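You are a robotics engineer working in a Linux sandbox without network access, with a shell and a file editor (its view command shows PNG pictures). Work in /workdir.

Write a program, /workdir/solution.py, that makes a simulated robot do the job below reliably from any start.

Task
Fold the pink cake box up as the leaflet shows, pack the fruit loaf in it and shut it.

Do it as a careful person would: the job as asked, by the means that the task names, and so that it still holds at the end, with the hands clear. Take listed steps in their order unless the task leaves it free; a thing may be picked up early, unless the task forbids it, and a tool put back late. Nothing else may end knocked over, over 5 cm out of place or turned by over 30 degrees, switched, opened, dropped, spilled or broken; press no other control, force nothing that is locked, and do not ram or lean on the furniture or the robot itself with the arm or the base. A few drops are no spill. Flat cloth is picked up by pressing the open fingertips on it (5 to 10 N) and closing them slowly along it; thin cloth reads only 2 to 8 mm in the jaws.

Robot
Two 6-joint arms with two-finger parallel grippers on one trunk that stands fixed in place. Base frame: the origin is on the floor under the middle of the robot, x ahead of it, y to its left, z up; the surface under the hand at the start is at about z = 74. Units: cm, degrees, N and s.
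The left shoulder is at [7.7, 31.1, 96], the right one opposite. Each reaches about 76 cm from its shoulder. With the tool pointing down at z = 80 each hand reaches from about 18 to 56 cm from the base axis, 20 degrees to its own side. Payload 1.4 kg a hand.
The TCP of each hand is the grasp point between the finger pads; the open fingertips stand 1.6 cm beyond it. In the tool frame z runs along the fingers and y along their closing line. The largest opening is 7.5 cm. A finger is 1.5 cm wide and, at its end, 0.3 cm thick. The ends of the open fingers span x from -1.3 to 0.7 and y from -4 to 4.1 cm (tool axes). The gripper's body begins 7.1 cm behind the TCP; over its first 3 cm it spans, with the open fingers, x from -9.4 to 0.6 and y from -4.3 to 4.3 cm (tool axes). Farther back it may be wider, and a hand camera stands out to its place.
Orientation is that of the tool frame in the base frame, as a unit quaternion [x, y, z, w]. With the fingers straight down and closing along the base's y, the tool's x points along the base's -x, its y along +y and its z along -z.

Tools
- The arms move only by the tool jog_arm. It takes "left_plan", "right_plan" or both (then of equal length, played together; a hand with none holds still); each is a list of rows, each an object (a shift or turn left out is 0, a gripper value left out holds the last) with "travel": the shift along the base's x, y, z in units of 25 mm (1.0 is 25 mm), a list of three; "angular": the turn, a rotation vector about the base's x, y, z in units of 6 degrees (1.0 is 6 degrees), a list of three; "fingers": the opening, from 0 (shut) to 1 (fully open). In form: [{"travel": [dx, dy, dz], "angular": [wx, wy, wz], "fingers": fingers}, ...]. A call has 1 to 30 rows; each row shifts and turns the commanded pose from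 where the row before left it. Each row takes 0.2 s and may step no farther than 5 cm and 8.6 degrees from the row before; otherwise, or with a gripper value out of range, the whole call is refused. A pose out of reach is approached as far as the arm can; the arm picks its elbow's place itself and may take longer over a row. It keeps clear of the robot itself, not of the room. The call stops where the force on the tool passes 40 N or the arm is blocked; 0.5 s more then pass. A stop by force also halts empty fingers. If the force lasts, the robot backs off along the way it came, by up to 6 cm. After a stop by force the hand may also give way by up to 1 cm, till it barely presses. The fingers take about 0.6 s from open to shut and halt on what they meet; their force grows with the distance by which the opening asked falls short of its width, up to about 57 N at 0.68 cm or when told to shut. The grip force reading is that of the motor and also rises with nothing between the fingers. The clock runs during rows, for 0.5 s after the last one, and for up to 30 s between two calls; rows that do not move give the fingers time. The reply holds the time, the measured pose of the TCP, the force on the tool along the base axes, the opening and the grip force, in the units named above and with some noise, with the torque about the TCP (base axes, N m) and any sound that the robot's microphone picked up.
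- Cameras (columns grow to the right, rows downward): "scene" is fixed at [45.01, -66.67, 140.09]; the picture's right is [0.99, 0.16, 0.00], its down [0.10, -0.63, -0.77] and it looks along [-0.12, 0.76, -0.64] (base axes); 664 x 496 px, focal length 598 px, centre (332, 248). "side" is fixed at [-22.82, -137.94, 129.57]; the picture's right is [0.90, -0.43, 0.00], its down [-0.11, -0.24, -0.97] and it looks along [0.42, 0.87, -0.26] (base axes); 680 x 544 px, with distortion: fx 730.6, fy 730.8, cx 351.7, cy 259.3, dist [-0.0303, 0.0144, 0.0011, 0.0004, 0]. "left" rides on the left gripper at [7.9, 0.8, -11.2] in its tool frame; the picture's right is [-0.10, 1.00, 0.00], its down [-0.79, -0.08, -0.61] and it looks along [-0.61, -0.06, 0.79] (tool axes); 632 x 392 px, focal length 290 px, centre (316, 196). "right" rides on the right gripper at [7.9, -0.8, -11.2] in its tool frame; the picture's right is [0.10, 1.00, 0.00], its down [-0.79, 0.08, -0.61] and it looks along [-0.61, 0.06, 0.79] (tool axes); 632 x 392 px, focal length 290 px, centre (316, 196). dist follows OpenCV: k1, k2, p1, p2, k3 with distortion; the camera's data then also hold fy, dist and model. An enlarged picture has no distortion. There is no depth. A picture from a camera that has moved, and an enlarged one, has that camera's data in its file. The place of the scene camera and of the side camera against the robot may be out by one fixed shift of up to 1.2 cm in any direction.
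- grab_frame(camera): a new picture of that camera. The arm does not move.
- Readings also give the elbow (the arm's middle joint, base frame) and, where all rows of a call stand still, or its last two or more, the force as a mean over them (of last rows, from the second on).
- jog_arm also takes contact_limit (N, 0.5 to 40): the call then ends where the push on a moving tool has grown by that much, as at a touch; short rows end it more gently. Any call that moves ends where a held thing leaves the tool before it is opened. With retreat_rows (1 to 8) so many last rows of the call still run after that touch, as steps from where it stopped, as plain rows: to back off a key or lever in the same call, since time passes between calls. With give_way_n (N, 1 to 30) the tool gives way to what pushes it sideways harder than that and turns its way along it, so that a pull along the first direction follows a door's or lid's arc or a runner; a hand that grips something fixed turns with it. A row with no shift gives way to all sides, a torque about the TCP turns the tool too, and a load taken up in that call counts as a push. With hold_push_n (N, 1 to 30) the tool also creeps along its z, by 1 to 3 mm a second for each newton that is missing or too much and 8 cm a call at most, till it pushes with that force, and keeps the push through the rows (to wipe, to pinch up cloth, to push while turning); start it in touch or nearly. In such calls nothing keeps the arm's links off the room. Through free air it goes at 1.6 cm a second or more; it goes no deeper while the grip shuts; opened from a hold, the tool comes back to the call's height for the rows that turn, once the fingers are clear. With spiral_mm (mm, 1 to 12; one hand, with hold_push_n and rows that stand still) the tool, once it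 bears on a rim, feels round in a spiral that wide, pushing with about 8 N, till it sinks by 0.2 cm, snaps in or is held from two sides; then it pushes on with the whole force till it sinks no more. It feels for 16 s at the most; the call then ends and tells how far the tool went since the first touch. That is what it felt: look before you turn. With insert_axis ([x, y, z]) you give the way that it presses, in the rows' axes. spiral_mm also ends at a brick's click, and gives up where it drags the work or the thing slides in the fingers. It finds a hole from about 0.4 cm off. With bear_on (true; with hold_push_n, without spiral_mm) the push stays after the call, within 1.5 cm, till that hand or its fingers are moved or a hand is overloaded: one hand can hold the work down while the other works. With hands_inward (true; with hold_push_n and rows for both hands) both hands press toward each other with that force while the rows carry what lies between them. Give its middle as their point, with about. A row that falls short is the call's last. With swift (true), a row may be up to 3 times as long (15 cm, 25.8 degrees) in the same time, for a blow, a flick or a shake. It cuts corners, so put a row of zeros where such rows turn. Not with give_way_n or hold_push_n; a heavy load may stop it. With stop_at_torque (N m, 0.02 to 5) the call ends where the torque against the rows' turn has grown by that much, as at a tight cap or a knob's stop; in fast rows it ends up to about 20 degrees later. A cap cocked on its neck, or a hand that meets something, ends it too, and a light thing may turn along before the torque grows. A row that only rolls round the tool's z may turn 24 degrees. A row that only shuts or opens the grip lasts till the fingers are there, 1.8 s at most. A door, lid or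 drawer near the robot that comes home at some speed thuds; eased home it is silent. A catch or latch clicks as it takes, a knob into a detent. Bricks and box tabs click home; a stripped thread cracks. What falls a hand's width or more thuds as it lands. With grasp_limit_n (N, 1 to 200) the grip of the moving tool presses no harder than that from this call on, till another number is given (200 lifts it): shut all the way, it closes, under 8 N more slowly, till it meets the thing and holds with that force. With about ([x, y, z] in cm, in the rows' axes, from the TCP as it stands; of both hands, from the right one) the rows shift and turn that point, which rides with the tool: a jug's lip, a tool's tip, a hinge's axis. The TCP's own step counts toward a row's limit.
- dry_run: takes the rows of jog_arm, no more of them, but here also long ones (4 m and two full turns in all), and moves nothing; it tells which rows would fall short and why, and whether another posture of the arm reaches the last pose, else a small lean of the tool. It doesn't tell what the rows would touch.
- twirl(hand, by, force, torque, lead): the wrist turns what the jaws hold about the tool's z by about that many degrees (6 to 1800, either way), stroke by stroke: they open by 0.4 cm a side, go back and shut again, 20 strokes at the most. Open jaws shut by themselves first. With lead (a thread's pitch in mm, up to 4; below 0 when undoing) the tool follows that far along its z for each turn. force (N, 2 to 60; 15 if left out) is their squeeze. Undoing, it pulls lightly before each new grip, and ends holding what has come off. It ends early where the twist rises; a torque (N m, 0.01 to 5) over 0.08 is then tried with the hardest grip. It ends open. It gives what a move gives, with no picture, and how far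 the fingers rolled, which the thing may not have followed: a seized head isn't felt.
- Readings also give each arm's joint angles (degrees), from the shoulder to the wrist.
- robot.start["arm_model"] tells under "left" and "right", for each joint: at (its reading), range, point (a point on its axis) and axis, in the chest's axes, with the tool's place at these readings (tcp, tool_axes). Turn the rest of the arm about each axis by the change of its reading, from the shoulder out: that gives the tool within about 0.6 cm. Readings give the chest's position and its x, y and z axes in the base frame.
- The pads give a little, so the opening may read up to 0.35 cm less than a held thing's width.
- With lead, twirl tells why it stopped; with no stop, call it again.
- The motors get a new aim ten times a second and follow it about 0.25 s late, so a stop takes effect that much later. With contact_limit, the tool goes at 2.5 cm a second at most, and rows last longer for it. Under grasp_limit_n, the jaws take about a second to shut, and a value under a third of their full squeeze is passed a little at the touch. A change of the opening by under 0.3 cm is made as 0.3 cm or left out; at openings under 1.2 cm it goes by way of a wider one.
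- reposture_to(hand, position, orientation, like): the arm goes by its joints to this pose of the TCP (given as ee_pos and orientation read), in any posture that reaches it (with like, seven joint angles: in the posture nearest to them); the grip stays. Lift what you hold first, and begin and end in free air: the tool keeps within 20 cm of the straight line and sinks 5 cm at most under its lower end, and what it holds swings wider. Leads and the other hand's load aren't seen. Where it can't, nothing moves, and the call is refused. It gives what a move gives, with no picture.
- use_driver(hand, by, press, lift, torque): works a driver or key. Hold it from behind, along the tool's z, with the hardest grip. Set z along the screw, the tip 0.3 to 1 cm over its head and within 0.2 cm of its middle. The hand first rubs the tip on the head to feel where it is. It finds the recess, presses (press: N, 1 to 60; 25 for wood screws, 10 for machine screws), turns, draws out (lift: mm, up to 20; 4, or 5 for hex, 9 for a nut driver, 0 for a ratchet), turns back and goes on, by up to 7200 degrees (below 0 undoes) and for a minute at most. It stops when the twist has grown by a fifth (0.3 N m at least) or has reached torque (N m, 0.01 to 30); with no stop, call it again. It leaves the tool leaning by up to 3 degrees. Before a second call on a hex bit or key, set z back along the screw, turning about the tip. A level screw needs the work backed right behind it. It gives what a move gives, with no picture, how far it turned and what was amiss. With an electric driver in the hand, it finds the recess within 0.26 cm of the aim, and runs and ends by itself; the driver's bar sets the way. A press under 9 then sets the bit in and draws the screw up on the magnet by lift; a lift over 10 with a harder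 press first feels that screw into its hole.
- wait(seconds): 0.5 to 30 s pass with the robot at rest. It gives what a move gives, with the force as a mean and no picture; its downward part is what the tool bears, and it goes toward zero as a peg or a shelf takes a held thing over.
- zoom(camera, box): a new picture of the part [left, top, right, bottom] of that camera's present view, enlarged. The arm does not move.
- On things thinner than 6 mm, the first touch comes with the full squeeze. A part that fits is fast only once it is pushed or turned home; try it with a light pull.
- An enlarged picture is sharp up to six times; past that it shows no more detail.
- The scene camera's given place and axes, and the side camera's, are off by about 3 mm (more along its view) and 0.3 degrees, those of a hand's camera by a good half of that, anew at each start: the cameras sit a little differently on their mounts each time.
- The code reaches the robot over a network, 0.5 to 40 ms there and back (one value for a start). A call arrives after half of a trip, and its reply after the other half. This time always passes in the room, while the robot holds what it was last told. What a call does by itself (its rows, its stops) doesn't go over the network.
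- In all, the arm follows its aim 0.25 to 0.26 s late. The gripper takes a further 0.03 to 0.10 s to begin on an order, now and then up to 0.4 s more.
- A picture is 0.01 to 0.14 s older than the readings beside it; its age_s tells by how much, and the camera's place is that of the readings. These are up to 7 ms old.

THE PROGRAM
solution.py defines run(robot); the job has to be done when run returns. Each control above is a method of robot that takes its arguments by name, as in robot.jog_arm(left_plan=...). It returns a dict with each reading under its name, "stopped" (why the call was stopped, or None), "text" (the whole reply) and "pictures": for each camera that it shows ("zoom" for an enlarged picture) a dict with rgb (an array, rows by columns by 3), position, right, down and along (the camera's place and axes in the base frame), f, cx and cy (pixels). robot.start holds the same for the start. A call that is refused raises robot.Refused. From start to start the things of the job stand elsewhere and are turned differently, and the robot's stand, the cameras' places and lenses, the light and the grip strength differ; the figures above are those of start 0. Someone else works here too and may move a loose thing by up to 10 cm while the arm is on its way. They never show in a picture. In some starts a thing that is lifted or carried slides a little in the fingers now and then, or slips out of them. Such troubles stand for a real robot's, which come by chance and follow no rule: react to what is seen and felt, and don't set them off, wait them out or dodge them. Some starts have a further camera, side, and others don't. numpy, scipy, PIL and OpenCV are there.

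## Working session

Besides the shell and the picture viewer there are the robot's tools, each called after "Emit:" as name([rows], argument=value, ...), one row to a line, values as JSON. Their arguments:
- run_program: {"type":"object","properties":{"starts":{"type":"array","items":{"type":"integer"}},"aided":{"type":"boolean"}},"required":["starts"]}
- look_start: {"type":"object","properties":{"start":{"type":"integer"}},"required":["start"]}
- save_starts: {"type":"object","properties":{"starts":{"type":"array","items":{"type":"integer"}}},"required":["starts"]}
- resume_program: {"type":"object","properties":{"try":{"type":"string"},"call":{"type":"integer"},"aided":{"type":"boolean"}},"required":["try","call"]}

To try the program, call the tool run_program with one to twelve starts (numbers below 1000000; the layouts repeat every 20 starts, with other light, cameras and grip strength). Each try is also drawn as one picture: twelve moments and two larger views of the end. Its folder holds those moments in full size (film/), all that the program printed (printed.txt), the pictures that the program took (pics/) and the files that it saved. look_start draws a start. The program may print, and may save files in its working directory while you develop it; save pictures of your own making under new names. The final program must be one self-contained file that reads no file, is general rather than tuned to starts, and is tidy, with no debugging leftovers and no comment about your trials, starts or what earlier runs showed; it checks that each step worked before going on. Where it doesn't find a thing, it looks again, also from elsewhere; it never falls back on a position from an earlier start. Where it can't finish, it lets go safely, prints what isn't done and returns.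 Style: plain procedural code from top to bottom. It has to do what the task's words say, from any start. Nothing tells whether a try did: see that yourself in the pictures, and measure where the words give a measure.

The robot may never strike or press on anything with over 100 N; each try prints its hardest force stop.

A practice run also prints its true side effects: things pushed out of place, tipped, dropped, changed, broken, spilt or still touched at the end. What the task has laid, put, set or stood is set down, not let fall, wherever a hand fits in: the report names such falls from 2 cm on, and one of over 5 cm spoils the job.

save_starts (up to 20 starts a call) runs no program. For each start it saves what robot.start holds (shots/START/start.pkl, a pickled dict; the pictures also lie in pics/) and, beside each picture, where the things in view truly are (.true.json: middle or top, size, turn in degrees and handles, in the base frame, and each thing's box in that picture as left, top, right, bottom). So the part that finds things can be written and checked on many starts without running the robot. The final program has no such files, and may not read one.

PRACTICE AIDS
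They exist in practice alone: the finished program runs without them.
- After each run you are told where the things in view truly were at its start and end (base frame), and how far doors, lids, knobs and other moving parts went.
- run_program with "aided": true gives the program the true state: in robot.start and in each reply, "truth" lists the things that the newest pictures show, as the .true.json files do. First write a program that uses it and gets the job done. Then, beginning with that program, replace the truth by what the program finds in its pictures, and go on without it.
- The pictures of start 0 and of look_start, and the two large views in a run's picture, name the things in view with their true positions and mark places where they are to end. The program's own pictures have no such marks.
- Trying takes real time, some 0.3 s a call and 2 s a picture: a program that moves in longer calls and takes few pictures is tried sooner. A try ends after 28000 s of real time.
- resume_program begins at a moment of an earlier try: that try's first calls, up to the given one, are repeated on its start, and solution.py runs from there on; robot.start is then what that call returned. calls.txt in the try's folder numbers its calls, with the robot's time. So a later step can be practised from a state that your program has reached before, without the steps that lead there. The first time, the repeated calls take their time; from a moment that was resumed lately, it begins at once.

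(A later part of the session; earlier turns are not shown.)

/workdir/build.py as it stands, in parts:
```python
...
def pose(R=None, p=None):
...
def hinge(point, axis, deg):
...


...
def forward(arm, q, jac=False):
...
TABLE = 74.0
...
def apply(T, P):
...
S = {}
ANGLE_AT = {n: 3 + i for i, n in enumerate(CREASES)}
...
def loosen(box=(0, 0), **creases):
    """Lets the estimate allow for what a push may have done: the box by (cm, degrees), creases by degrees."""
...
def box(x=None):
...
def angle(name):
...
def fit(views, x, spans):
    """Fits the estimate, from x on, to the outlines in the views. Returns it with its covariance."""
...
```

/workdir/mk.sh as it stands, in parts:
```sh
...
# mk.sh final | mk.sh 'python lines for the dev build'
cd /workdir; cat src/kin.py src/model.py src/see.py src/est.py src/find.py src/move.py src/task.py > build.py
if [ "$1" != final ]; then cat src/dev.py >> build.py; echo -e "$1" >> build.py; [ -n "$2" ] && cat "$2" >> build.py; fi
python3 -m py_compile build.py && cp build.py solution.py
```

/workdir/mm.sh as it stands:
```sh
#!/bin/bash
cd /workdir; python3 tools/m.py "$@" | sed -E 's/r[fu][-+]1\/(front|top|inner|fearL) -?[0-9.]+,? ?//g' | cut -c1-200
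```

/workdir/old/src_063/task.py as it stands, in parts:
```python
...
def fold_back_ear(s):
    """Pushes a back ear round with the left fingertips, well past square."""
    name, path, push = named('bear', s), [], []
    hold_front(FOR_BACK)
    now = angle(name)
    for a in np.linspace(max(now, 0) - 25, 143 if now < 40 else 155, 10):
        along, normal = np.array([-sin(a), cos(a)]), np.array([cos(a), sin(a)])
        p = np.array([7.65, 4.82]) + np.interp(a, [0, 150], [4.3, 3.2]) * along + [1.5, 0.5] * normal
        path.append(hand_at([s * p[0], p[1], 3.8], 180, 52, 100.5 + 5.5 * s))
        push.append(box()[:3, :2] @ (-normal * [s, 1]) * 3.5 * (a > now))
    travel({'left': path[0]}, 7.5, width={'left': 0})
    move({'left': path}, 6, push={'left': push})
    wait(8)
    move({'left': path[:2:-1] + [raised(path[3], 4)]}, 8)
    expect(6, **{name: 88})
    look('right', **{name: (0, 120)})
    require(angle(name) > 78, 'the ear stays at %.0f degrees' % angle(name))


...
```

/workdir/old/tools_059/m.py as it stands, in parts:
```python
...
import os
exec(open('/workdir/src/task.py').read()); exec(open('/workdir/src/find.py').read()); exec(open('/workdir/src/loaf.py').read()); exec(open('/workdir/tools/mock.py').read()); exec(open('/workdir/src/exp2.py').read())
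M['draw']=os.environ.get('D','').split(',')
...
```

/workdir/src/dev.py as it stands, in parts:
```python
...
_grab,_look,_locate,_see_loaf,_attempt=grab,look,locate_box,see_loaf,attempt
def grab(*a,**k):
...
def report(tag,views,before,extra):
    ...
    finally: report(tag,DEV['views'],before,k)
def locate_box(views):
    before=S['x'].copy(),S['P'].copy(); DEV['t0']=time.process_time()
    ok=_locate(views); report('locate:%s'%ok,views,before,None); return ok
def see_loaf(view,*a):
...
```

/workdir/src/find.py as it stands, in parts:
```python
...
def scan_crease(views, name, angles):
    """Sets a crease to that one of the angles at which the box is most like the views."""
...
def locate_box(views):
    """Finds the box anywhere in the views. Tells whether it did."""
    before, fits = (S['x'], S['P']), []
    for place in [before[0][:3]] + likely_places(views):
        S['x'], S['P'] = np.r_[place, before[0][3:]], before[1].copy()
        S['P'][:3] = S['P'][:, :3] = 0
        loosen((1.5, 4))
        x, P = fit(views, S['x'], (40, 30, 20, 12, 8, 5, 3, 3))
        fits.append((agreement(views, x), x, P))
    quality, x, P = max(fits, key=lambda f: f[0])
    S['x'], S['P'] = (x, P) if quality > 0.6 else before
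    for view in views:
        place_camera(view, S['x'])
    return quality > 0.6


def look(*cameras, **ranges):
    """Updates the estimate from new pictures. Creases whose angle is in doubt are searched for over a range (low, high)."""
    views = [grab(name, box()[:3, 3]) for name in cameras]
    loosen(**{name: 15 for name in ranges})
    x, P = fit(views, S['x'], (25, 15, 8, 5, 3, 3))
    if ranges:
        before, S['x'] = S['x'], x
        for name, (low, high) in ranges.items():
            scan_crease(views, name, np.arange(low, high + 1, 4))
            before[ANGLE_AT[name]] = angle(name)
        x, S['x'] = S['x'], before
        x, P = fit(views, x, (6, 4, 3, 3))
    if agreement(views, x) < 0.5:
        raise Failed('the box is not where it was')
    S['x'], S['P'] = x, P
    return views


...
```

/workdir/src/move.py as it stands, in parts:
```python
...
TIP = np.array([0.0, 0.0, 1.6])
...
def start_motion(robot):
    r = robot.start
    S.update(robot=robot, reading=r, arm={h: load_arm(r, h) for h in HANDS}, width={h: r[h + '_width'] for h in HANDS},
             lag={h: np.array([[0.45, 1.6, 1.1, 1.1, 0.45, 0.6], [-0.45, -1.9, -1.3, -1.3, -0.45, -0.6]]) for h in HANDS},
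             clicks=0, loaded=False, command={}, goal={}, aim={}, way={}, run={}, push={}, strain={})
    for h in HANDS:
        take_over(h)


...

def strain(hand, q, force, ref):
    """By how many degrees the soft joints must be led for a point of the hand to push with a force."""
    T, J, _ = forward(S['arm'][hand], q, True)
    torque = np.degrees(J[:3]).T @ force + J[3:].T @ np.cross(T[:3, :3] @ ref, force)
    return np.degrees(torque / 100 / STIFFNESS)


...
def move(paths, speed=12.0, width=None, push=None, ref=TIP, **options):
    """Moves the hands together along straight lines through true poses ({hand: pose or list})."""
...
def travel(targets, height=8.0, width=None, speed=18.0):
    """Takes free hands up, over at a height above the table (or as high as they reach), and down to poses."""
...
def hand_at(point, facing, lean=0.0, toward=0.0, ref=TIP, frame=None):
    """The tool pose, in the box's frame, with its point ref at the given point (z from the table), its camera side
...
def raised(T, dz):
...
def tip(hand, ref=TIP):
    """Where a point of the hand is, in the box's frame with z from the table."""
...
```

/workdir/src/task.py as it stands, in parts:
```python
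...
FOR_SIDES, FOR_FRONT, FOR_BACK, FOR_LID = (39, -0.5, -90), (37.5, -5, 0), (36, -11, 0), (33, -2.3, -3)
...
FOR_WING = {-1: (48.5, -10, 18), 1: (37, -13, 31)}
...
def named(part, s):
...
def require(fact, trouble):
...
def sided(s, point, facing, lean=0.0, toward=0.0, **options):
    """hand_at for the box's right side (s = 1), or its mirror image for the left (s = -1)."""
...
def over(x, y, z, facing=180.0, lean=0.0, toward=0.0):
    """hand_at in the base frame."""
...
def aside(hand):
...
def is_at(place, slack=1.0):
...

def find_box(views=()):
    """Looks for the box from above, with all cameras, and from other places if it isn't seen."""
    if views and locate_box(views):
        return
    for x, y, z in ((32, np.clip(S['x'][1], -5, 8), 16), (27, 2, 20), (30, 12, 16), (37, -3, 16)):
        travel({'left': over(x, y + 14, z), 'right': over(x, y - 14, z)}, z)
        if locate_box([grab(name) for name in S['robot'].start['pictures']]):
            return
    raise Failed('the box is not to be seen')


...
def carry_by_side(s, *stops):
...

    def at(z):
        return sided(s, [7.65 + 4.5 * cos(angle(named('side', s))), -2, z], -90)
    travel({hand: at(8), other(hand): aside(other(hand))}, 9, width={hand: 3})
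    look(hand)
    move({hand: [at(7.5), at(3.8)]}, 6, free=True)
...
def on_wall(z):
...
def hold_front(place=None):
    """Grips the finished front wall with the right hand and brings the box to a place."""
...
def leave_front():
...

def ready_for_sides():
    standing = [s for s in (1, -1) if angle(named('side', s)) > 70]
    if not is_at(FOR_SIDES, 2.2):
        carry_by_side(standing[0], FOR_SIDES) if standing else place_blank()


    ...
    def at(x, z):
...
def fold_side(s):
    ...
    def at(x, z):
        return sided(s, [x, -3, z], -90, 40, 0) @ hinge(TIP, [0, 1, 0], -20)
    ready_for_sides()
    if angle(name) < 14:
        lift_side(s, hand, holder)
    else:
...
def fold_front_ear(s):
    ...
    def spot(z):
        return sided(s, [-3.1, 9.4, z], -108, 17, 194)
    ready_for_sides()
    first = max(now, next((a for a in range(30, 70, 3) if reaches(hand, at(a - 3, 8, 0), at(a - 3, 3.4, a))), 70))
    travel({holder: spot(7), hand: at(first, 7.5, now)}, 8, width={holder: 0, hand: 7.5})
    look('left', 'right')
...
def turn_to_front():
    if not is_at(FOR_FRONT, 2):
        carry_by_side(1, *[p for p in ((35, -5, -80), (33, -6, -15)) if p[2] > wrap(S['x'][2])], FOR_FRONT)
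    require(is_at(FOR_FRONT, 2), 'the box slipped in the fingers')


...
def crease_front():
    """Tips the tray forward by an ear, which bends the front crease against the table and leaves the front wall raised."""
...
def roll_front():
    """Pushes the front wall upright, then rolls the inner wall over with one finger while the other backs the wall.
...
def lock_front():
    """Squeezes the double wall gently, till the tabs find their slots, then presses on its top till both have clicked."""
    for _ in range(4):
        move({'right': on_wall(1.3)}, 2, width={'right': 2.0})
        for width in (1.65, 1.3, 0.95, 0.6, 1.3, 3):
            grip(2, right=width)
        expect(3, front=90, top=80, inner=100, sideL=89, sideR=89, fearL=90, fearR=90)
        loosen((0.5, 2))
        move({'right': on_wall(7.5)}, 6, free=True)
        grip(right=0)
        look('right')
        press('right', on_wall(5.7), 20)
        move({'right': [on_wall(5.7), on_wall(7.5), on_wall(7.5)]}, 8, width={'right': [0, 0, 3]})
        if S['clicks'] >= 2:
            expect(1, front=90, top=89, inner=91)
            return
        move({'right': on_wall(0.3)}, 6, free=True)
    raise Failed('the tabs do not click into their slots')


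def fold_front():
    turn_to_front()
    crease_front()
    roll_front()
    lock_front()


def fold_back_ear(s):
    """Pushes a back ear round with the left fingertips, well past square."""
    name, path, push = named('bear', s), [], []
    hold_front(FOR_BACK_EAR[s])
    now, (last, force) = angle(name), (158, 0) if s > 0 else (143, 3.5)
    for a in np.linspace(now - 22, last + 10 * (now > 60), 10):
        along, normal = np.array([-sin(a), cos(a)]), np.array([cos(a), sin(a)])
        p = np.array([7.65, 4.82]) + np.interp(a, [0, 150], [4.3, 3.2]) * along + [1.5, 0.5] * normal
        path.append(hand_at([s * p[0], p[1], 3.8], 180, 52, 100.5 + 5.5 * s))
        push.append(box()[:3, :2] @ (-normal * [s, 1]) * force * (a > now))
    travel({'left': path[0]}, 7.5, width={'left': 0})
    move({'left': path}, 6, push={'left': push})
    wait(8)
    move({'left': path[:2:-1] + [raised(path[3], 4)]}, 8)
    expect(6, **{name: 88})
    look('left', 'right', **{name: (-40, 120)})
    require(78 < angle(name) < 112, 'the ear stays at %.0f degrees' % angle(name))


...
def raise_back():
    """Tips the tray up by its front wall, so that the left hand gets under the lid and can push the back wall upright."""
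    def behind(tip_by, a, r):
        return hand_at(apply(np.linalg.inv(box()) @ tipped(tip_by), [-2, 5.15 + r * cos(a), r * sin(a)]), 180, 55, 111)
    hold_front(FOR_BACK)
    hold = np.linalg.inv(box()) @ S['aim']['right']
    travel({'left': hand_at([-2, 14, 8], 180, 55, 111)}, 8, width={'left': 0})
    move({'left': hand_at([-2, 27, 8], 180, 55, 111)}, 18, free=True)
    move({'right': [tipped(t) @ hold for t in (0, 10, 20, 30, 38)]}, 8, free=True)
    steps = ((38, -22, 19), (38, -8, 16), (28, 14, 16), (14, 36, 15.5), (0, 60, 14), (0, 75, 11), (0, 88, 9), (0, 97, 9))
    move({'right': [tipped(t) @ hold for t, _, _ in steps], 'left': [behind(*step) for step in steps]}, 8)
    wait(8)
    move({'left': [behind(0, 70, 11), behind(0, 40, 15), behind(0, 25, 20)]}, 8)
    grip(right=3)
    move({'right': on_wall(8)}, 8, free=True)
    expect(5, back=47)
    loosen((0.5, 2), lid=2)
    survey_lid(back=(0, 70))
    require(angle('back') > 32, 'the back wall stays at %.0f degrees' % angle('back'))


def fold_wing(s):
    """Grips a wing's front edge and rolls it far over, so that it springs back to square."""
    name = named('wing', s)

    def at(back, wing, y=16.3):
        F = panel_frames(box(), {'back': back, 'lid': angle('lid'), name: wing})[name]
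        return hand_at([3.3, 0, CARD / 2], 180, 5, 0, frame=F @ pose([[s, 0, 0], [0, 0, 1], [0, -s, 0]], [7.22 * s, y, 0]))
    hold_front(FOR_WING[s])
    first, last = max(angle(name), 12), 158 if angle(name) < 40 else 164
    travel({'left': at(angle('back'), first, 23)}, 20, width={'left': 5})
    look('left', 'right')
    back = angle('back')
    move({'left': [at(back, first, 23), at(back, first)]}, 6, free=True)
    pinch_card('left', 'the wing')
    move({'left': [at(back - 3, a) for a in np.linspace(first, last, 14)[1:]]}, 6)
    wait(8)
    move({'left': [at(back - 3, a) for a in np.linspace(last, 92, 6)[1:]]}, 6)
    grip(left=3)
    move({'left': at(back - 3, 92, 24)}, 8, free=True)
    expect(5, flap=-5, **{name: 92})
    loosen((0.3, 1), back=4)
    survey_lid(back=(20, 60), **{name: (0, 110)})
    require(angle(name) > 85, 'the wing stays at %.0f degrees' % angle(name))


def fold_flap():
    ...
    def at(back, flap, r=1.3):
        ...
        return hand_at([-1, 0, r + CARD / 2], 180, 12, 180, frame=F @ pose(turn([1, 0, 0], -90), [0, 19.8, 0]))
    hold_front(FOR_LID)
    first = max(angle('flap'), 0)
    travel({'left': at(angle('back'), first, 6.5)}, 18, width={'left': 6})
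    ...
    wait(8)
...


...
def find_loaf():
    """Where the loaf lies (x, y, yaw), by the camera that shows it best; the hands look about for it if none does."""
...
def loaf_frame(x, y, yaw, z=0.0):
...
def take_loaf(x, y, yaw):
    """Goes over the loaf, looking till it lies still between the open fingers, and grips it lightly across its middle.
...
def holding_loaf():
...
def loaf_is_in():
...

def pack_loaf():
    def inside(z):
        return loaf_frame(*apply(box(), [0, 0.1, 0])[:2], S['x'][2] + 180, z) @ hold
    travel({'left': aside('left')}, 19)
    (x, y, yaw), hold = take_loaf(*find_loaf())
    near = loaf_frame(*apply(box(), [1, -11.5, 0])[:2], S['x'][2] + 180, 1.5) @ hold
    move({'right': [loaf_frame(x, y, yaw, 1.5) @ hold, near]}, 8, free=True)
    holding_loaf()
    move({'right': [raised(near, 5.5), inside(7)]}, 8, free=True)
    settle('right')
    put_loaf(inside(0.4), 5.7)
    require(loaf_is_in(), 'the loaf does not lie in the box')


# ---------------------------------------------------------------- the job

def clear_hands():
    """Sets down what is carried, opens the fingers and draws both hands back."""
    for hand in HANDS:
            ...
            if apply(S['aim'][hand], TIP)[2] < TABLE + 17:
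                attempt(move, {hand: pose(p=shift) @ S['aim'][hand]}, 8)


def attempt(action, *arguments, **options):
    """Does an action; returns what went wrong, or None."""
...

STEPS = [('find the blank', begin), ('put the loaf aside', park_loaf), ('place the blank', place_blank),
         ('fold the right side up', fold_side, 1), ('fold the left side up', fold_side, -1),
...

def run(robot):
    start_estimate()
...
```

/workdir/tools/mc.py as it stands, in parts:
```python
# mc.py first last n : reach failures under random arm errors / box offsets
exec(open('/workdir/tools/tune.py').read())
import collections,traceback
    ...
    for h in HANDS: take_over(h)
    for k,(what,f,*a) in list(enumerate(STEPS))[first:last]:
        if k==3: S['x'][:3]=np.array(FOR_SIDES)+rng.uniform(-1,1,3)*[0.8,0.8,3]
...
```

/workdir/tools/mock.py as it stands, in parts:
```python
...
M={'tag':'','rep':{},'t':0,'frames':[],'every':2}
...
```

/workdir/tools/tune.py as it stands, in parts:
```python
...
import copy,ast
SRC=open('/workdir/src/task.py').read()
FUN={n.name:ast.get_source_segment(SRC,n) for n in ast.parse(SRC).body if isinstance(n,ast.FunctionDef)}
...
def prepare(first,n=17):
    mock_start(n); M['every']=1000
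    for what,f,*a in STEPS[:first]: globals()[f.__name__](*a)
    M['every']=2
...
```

Emit:
resume_program(try="069_start17", call=197, aided=true)

```text
start 17: the program ran to its end; ended at 388 s after 16 calls; force stops 0; side effects: cake box front is still touched; cake box inner is still touched; picture: runs/077_start17/film.png
truly, at the start (base frame, cm): pink cake box middle [37.4, 1.9, 74.1], turned -100.0 degrees; fruit loaf middle [40.1, -21.6, 75.5], turned -105.0 degrees; pink cake box inside top [37.5, 1.9, 74.3], turned -100.0 degrees; pink cake box right side middle [35.6, -8.2, 74.1], turned to -0.0 degrees (shut 90.0, open 0.0); pink cake box right back ear middle [43.2, -9.6, 74.1], turned to 0.0 degrees (shut 90.0, open 0.0); pink cake box right front ear middle [27.9, -6.8, 74.1], turned to -0.0 degrees (shut 90.0, open 0.0); pink cake box right lid wing middle [50.9, -9.6, 74.1], turned to 0.0 degrees (shut 90.0, open 0.0); cake box leaflet middle [65.9, 44.6, 87.3], turned -92.0 degrees; pink cake box back wall middle [45.1, 0.5, 74.1], turned to -0.0 degrees (shut 90.0, open 0.0); pink cake box front wall middle [29.7, 3.3, 74.1], turned to -0.0 degrees (shut 90.0, open 0.0); pink cake box lid middle [52.3, -0.7, 74.1], turned to -0.0 degrees (shut 90.0, open 0.0); pink cake box wall top middle [26.7, 3.8, 74.1], turned to -0.0 degrees (shut 90.0, open 0.0); pink cake box inner wall middle [23.8, 4.4, 74.1], turned to -0.0 degrees (shut 90.0, open 0.0); pink cake box lid flap middle [59.0, -1.9, 74.1], turned to -0.0 degrees (shut 90.0, open 0.0); pink cake box left front ear middle [31.6, 13.4, 74.1], turned to -0.0 degrees (shut 90.0, open 0.0); pink cake box left side middle [39.2, 12.1, 74.1], turned to -0.0 degrees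 (shut 90.0, open 0.0)
truly, at the end (base frame, cm): pink cake box middle [35.5, -11.7, 74.2], turned 0.0 degrees; fruit loaf middle [49.1, -25.5, 75.5], turned -180.0 degrees; pink cake box inside top [35.5, -11.6, 74.3], turned 0.0 degrees; pink cake box wall top middle [35.5, -16.6, 79.5], turned to 91.8 degrees (shut 90.0, open 0.0); pink cake box left front ear middle [30.8, -16.6, 76.8], turned to 89.6 degrees (shut 90.0, open 0.0); pink cake box front wall middle [35.5, -16.9, 76.9], turned to 89.5 degrees (shut 90.0, open 0.0); pink cake box inner wall middle [35.5, -16.3, 76.9], turned to 88.7 degrees (shut 90.0, open 0.0); pink cake box left side middle [27.8, -11.8, 76.8], turned to 89.7 degrees (shut 90.0, open 0.0); pink cake box right back ear middle [40.2, -6.5, 76.9], turned to 83.3 degrees (shut 90.0, open 0.0); pink cake box right front ear middle [40.3, -16.5, 76.9], turned to 89.6 degrees (shut 90.0, open 0.0); pink cake box left back ear middle [30.7, -7.0, 76.8], turned to 90.6 degrees (shut 90.0, open 0.0); pink cake box back wall middle [35.4, -3.9, 74.2], turned to -0.0 degrees (shut 90.0, open 0.0); pink cake box right lid wing middle [44.4, 3.7, 74.2], turned to 0.4 degrees (shut 90.0, open 0.0); pink cake box lid middle [35.4, 3.4, 74.2], turned to 0.1 degrees (shut 90.0, open 0.0); pink cake box right side middle [43.2, -11.7, 76.9], turned to 89.4 degrees (shut 90.0, open 0.0); pink cake box lid flap middle [35.3, 10.2, 74.2], turned to 0.1 degrees (shut 90.0, open 0.0)
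truly, parts that move: pink cake box right side turns from 90 (shut) to 0 (open) degrees: -0 at the start, -0 to 89.4 on the way, 89.4 at the end; pink cake box right back ear turns from 90 (shut) to 0 (open) degrees: 0 at the start, -7.1 to 141.4 on the way, 83.3 at the end; pink cake box right front ear turns from 90 (shut) to 0 (open) degrees: -0 at the start, -0 to 89.6 on the way, 89.6 at the end; pink cake box right lid wing turns from 90 (shut) to 0 (open) degrees: 0 at the start, 0 to 0.4 on the way, 0.4 at the end; pink cake box back wall turns from 90 (shut) to 0 (open) degrees: -0 at the start, -0 to 0.6 on the way, -0 at the end; pink cake box front wall turns from 90 (shut) to 0 (open) degrees: -0 at the start, -0 to 89.8 on the way, 89.5 at the end; pink cake box lid turns from 90 (shut) to 0 (open) degrees: -0 at the start, -0 to 0.1 on the way, 0.1 at the end; pink cake box wall top turns from 90 (shut) to 0 (open) degrees: -0 at the start, -0 to 91.8 on the way, 91.8 at the end
```

```bash
cd /workdir && cat runs/077_start17/log.txt | cut -c1-200  | sed 's/  */ /g'
```

```text
RESUME (np.float64(0.11009999999999412), '/workdir/runs/069_start17/cp_9.pkl', 9)
STEP 9 x #197 t358
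 m slide_held:955 #198 t359 | box [35.8 -11.8 0. ] | loaf [49.1 -25.5 -180. 1.5] | r tip [-7. -7.2 3.4] off [0.2 -0.1 0. ] F [4. 3. -1.] w 0.88
LOOK 1 hold_front:994 #200 agree 123/123 err [0.4 1. 0.2] cpu 0.2
 t fold_back_ear:1199 #203 t365 
 m fold_back_ear:1200 #204 t369 bearR 141 | box [35.5 -11.7 0. ] | l tip [4.7 2.2 3.7] off [-0.3 0.2 -0.1] F [-5. 3. 3.] w 0.00
 w fold_back_ear:1201 #205 t377 
 m fold_back_ear:1202 #206 t380 bearR 83 | l tip [6.8 8.5 7.6] off [0.1 0. -0.2] F [-0. -1. -3.] w 0.00
LOOK 2 fold_back_ear:1204 #208 agree 95/100 101/101 err [0.5 0.9 0.4] cpu 1.1
before [-0.3 -1.7 -0.8 0.6 -1.3 -0.4]
ce: [2.5, 1.1, -2.2]
right_torque: [-0.11, 0.04, -0.02]
right_width: 0.88
right_gripper_force: 58.3
right_joint angles: [23.3, 31.8, 0.0, 110.4, 41.4, 90.6, 16.6]
right_elbow: [20.59, -23.69, 118.39]
chest position: [-0.01, -0.0, 96.02]
chest axes: [[1.0, 0.0, 0.0], [0.0, 1.0, 0.0], [0.0, 0.0, 1.0]] 382.1 [ 0.3 -1.7 -0.7 1.2 0.6 -0.3]
probe [ 0.4 -1.3 -1.2 1.9 1.2 0.6]
probe [-0.4 1. 1. -1.4 -1.3 -0.7]
probe [-0.4 0.5 0.3 -0.6 -1.5 -1. ]
probe [-0. -1.4 -0.7 0.7 1. 0.7]
STOP 10 #213 t388
END back -0 bearL 91 bearR 83 fearL 90 fearR 90 flap 0 front 90 inner 89 lid 0 sideL 90 sideR 89 top 92 wingL 0 wingR 0 box [ 35.5 -11.7 0. ] loaf [ 49.1 -25.5 -180. 1.5] t388
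```

```bash
cd /workdir && python3 - <<'E'
def edit(p,*subs):
    s=open(p).read()
    for a,b in subs:
        assert s.count(a)==1,(s.count(a),a); s=s.replace(a,b)
    open(p,'w').write(s)
edit('src/find.py',
('''def locate_box(views):
    """Finds the box anywhere in the views. Tells whether it did."""
''','''def fit_creases(views, spans, ranges):
    """As fit; the creases whose angle is in doubt are first searched for over their ranges (low, high)."""
    loosen(**{name: 15 for name in ranges})
    x, P = fit(views, S['x'], spans)
    if not ranges:
        return x, P
    before, S['x'] = S['x'], x
    for name in list(ranges) * min(len(ranges), 2):
        scan_crease(views, name, np.arange(ranges[name][0], ranges[name][1] + 1, 4))
        before[ANGLE_AT[name]] = angle(name)
    x, S['x'] = S['x'], before
    return fit(views, x, (6, 4, 3, 3))


def locate_box(views, **ranges):
    """Finds the box anywhere in the views. Tells whether it did."""
'''),
("x, P = fit(views, S['x'], (40, 30, 20, 12, 8, 5, 3, 3))","x, P = fit_creases(views, (40, 30, 20, 12, 8, 5, 3, 3), ranges)"),
('''    """Updates the estimate from new pictures. Creases whose angle is in doubt are searched for over a range (low, high)."""
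    views = [grab(name, box()[:3, 3]) for name in cameras]
    loosen(**{name: 15 for name in ranges})
    x, P = fit(views, S['x'], (25, 15, 8, 5, 3, 3))
    if ranges:
        before, S['x'] = S['x'], x
        for name, (low, high) in ranges.items():
            scan_crease(views, name, np.arange(low, high + 1, 4))
            before[ANGLE_AT[name]] = angle(name)
        x, S['x'] = S['x'], before
        x, P = fit(views, x, (6, 4, 3, 3))
''','''    """Updates the estimate from new pictures."""
    views = [grab(name, box()[:3, 3]) for name in cameras]
    x, P = fit_creases(views, (25, 15, 8, 5, 3, 3), ranges)
'''))
edit('src/move.py',
("clicks=0, loaded=False,","clicks=0, loaded=False, again=False,"),
('''def strain(hand''','''def anchor(hand):
    """Tells the robot a free hand's command as a whole pose: after a stop, rows would start from a pose that isn't known."""
    T, r = forward(S['arm'][hand], S['command'][hand]), S['reading']
    S['reading'] = S['robot'].reposture_to(hand=hand, position=T[:3, 3].tolist(), like=list(r[hand + '_joint angles']),
                                           orientation=Rot.from_matrix(T[:3, :3]).as_quat().tolist())


def strain(hand'''))
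edit('src/task.py',
('''def find_box(views=()):
    """Looks for the box from above, with all cameras, and from other places if it isn't seen."""
    if views and locate_box(views):
        return
    for x, y, z in ((32, np.clip(S['x'][1], -5, 8), 16), (27, 2, 20), (30, 12, 16), (37, -3, 16)):
        travel({'left': over(x, y + 14, z), 'right': over(x, y - 14, z)}, z)
        if locate_box([grab(name) for name in S['robot'].start['pictures']]):
            return
''','''def find_box(views=(), **ranges):
    """Looks for the box from above, with all cameras, and from other places if it isn't seen."""
    if views and locate_box(views):
        return
    high = 5 * (angle('back') > 15 or 'back' in ranges)
    for x, y, z in ((32, np.clip(S['x'][1], -5, 8), 16), (27, 2, 20), (30, 12, 16), (37, -3, 16)):
        travel({'left': over(x - high, y + 14, max(z, 16 + high), 180, 3 * high, 120), 'right': over(x, y - 14 - high, z)}, z + high)
        if locate_box([grab(name) for name in S['robot'].start['pictures']], **ranges):
            return
'''),
("    if not is_at(FOR_SIDES, 2.2):","    if not is_at(FOR_SIDES, 1 if S['again'] else 2.2):"),
("    if not is_at(FOR_FRONT, 2):\n","    if not is_at(FOR_FRONT, 1 if S['again'] else 2):\n"),
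("(158, 0) if s > 0","(164, 0) if s > 0"),
('''    ready_for_sides()
    if angle(name) < 14:''','''    ready_for_sides()
    if angle(name) < 14:'''),
('''    def at(z):
        return hand_at([-4.2, -4.82, z], 180)
''','''    def at(z):
        return hand_at([-4.2, -4.82, z], 180)
    turn_to_front()
'''),
('''def fold_front():
    turn_to_front()
    crease_front()
    roll_front()
    lock_front()
''','''def fold_front():
    if angle('front') <= 14:
        crease_front()
    turn_to_front()
    if angle('front') < 75 or angle('top') + angle('inner') < 150:
        roll_front()
    lock_front()
'''),
('''    for _ in range(4):
        move({'right': on_wall(1.3)}, 2, width={'right': 2.0})
''','''    for _ in range(4):
        if tip('right')[2] > 2:
            travel({'right': on_wall(7.5)}, 7.5, width={'right': 5})
            move({'right': [on_wall(3), on_wall(0.3)]}, 6, width={'right': [5, 3]}, free=True)
        move({'right': on_wall(1.3)}, 2, width={'right': 2.0})
'''),
('''        move({'right': on_wall(0.3)}, 6, free=True)
    raise''','''    raise'''),
('''def pack_loaf():
    def inside(z):
        return loaf_frame(*apply(box(), [0, 0.1, 0])[:2], S['x'][2] + 180, z) @ hold
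    travel({'left': aside('left')}, 19)
    (x, y, yaw), hold = take_loaf(*find_loaf())
    near = loaf_frame(*apply(box(), [1, -11.5, 0])[:2], S['x'][2] + 180, 1.5) @ hold
    move({'right': [loaf_frame(x, y, yaw, 1.5) @ hold, near]}, 8, free=True)
    holding_loaf()
    move({'right': [raised(near, 5.5), inside(7)]}, 8, free=True)
''','''def pack_loaf():
    """Carries the loaf low to the box, lifts it over the front wall and sets it down inside."""
    def inside(z):
        return loaf_frame(*apply(box(), [0, 0.1, 0])[:2], S['x'][2] + 180, z) @ hold
    if not is_at(FOR_LID, 4):
        hold_front(FOR_LID)
        leave_front()
    travel({'left': aside('left')}, 19)
    if S['again'] and loaf_is_in():
        return
    (x, y, yaw), hold = take_loaf(*find_loaf())
    near = loaf_frame(x, y, yaw, 1.5) @ hold
    if apply(np.linalg.inv(box()), [x, y, TABLE])[1] < -12:
        lifted, near = near, loaf_frame(*apply(box(), [1, -11.5, 0])[:2], S['x'][2] + 180, 1.5) @ hold
        move({'right': [lifted, near]}, 8, free=True)
        holding_loaf()
    move({'right': [raised(near, 5.5), inside(7)]}, 8, free=True)
'''),
('''                attempt(move, {hand: pose(p=shift) @ S['aim'][hand]}, 8)
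''','''                attempt(move, {hand: pose(p=shift) @ S['aim'][hand]}, 8)
        attempt(anchor, hand)
'''))
s=open('src/task.py').read()
i=s.index("STEPS = [")
s=s[:i]+'''# What each step is called, what does it, and the creases that it moves with the ranges that they may then be in.
STEPS = [('find the blank', begin, (), {}),
         ('put the loaf aside', park_loaf, (), {}),
         ('place the blank', place_blank, (), {}),
         ('fold the right side up', fold_side, (1,), {'sideR': (0, 110)}),
         ('fold the left side up', fold_side, (-1,), {'sideL': (0, 110)}),
         ('turn the right front ear in', fold_front_ear, (1,), {'fearR': (-40, 110)}),
         ('turn the left front ear in', fold_front_ear, (-1,), {'fearL': (-40, 110)}),
         ('fold and lock the front wall', fold_front, (), {'front': (0, 92), 'top': (0, 92), 'inner': (0, 112)}),
         ('turn the left back ear in', fold_back_ear, (-1,), {'bearL': (-40, 120)}),
         ('turn the right back ear in', fold_back_ear, (1,), {'bearR': (-40, 120)}),
         ('fold the back wall up', raise_back, (), {'back': (0, 70)}),
         ('fold the left wing in', fold_wing, (-1,), {'back': (20, 60), 'wingL': (0, 110)}),
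         ('fold the right wing in', fold_wing, (1,), {'back': (20, 60), 'wingR': (0, 110)}),
         ('fold the flap in', fold_flap, (), {'back': (20, 60), 'flap': (-12, 90)}),
         ('pack the loaf', pack_loaf, (), {}),
         ('shut the lid', shut_lid, (), {'back': (20, 92), 'lid': (0, 96), 'flap': (20, 100)})]


def do_step(action, arguments, ranges):
    """Does a step, with a fresh look and a new try when it goes wrong. Returns the last trouble, or None."""
    S['again'] = False
    trouble = attempt(action, *arguments)
    for _ in range(4):
        if not trouble:
            break
        S['again'] = True
        clear_hands()
        trouble = attempt(find_box, **ranges) or attempt(action, *arguments)
    return trouble


'''+s[s.index("def run(robot)"):]
open('src/task.py','w').write(s)
edit('src/task.py',
('''        return sided(s, [x, -3, z], -90, 40, 0) @ hinge(TIP, [0, 1, 0], -20)
''','''        return sided(s, [x, -3, z], -90, 40, 0) @ hinge(TIP, [0, 1, 0], -20)
    if angle(name) > 76:
        return
'''),
('''        return sided(s, [-3.1, 9.4, z], -108, 17, 194)
''','''        return sided(s, [-3.1, 9.4, z], -108, 17, 194)
    if now > 74:
        return
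'''),
('''    name, path, push = named('bear', s), [], []
''','''    name, path, push = named('bear', s), [], []
    if angle(name) > 78:
        return
'''),
("require(78 < angle(name) < 112,","require(angle(name) > 78,"),
('''    hold_front(FOR_BACK)
    hold =''','''    if angle('back') > 32:
        return
    hold_front(FOR_BACK)
    hold ='''),
('''    hold_front(FOR_WING[s])
''','''    if angle(name) > 85:
        return
    hold_front(FOR_WING[s])
'''),
('''    hold_front(FOR_LID)
    first = max(angle('flap'), 0)''','''    if angle('flap') > 48:
        return
    hold_front(FOR_LID)
    first = max(angle('flap'), 0)'''),
('''    hold_front(FOR_LID)
    tilt =''','''    if angle('back') + angle('lid') > 172:
        return
    hold_front(FOR_LID)
    tilt ='''),
('''def fold_front():
''','''def fold_front():
    if S['clicks'] >= 2 and angle('front') > 80:
        return
'''))
edit('src/dev.py',("def locate_box(views):","def locate_box(views,**k):"),("ok=_locate(views); report('locate:%s'%ok,views,before,None)","ok=_locate(views,**k); report('locate:%s'%ok,views,before,k or None)"))
edit('tools/m.py',("for k,(what,f,*a) in","for k,(what,f,a,_) in"))
edit('tools/mc.py',("for k,(what,f,*a) in","for k,(what,f,a,_) in"))
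s=open('tools/tune.py').read().replace("for what,f,*a in","for what,f,a,_ in"); open('tools/tune.py','w').write(s)
E
cat > /tmp/w.py <<'E'
exec(open('/workdir/tools/tune.py').read())
exec(FUN['find_box'],globals()); say=_say; M['touch']=True
def locate_box(*a,**k): return False
for k in (10,11,12,13,14,15):
    s0=say; say=lambda *a,**k:None; prepare(k+1 if k<15 else k); say=s0; M['rep']={}
    print(k,S['x'][:3]); 
    try: find_box(back=(0,1))
    except Failed as e: print(e)
E
python3 /tmp/w.py;  python3 tools/m.py 17 3 16 | grep -v "easel"
```

```text
START 17
-- 3 fold the right side up t29 [ 39.   -0.5 -90. ]
 lift_side:1052        t45 Chands 3.5 rail/f+1;  
-- 4 fold the left side up t74 [ 39.   -0.5 -90. ]
-- 5 turn the right front ear in t118 [ 39.   -0.5 -90. ]
-- 6 turn the left front ear in t157 [ 39.   -0.5 -90. ]
-- 7 fold and lock the front wall t196 [ 39.   -0.5 -90. ]
-- 8 turn the left back ear in t266 [37.5 -5.   0. ]
-- 9 turn the right back ear in t291 [41. -9. -2.]
-- 10 fold the back wall up t311 [ 36. -11.   0.]
-- 11 fold the left wing in t340 [ 36. -11.   0.]
-- 12 fold the right wing in t381 [ 48.5 -10.   18. ]
-- 13 fold the flap in t416 [ 37. -13.  31.]
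-- 14 pack the loaf t453 [33.  -2.3 -3. ]
-- 15 shut the lid t476 [33.  -2.3 -3. ]Traceback (most recent call last):
  File "/tmp/w.py", line 5, in <module>
    s0=say; say=lambda *a,**k:None; prepare(k+1 if k<15 else k); say=s0; M['rep']={}
                                    ~~~~~~~^^^^^^^^^^^^^^^^^^^^
  File "<string>", line 17, in prepare
  File "build", line 961, in place_blank
  File "<string>", line 10, in find_box
Failed: the box is not to be seen
```

```bash
cd /workdir && ls && wc -l src/*.py && cat mk.sh
```

```text
__pycache__
build.py
lg.sh
mk.sh
mm.sh
old
pics
runs
sh.sh
shots
show.sh
solution.py
src
start0
tools
v
  127 src/dev.py
  175 src/est.py
  144 src/find.py
   80 src/kin.py
   92 src/model.py
  238 src/move.py
  103 src/see.py
  726 src/task.py
 1685 total
#!/bin/bash
# mk.sh final | mk.sh 'python lines for the dev build'
cd /workdir; cat src/kin.py src/model.py src/see.py src/est.py src/find.py src/move.py src/task.py > build.py
if [ "$1" != final ]; then cat src/dev.py >> build.py; echo -e "$1" >> build.py; [ -n "$2" ] && cat "$2" >> build.py; fi
python3 -m py_compile build.py && cp build.py solution.py
```

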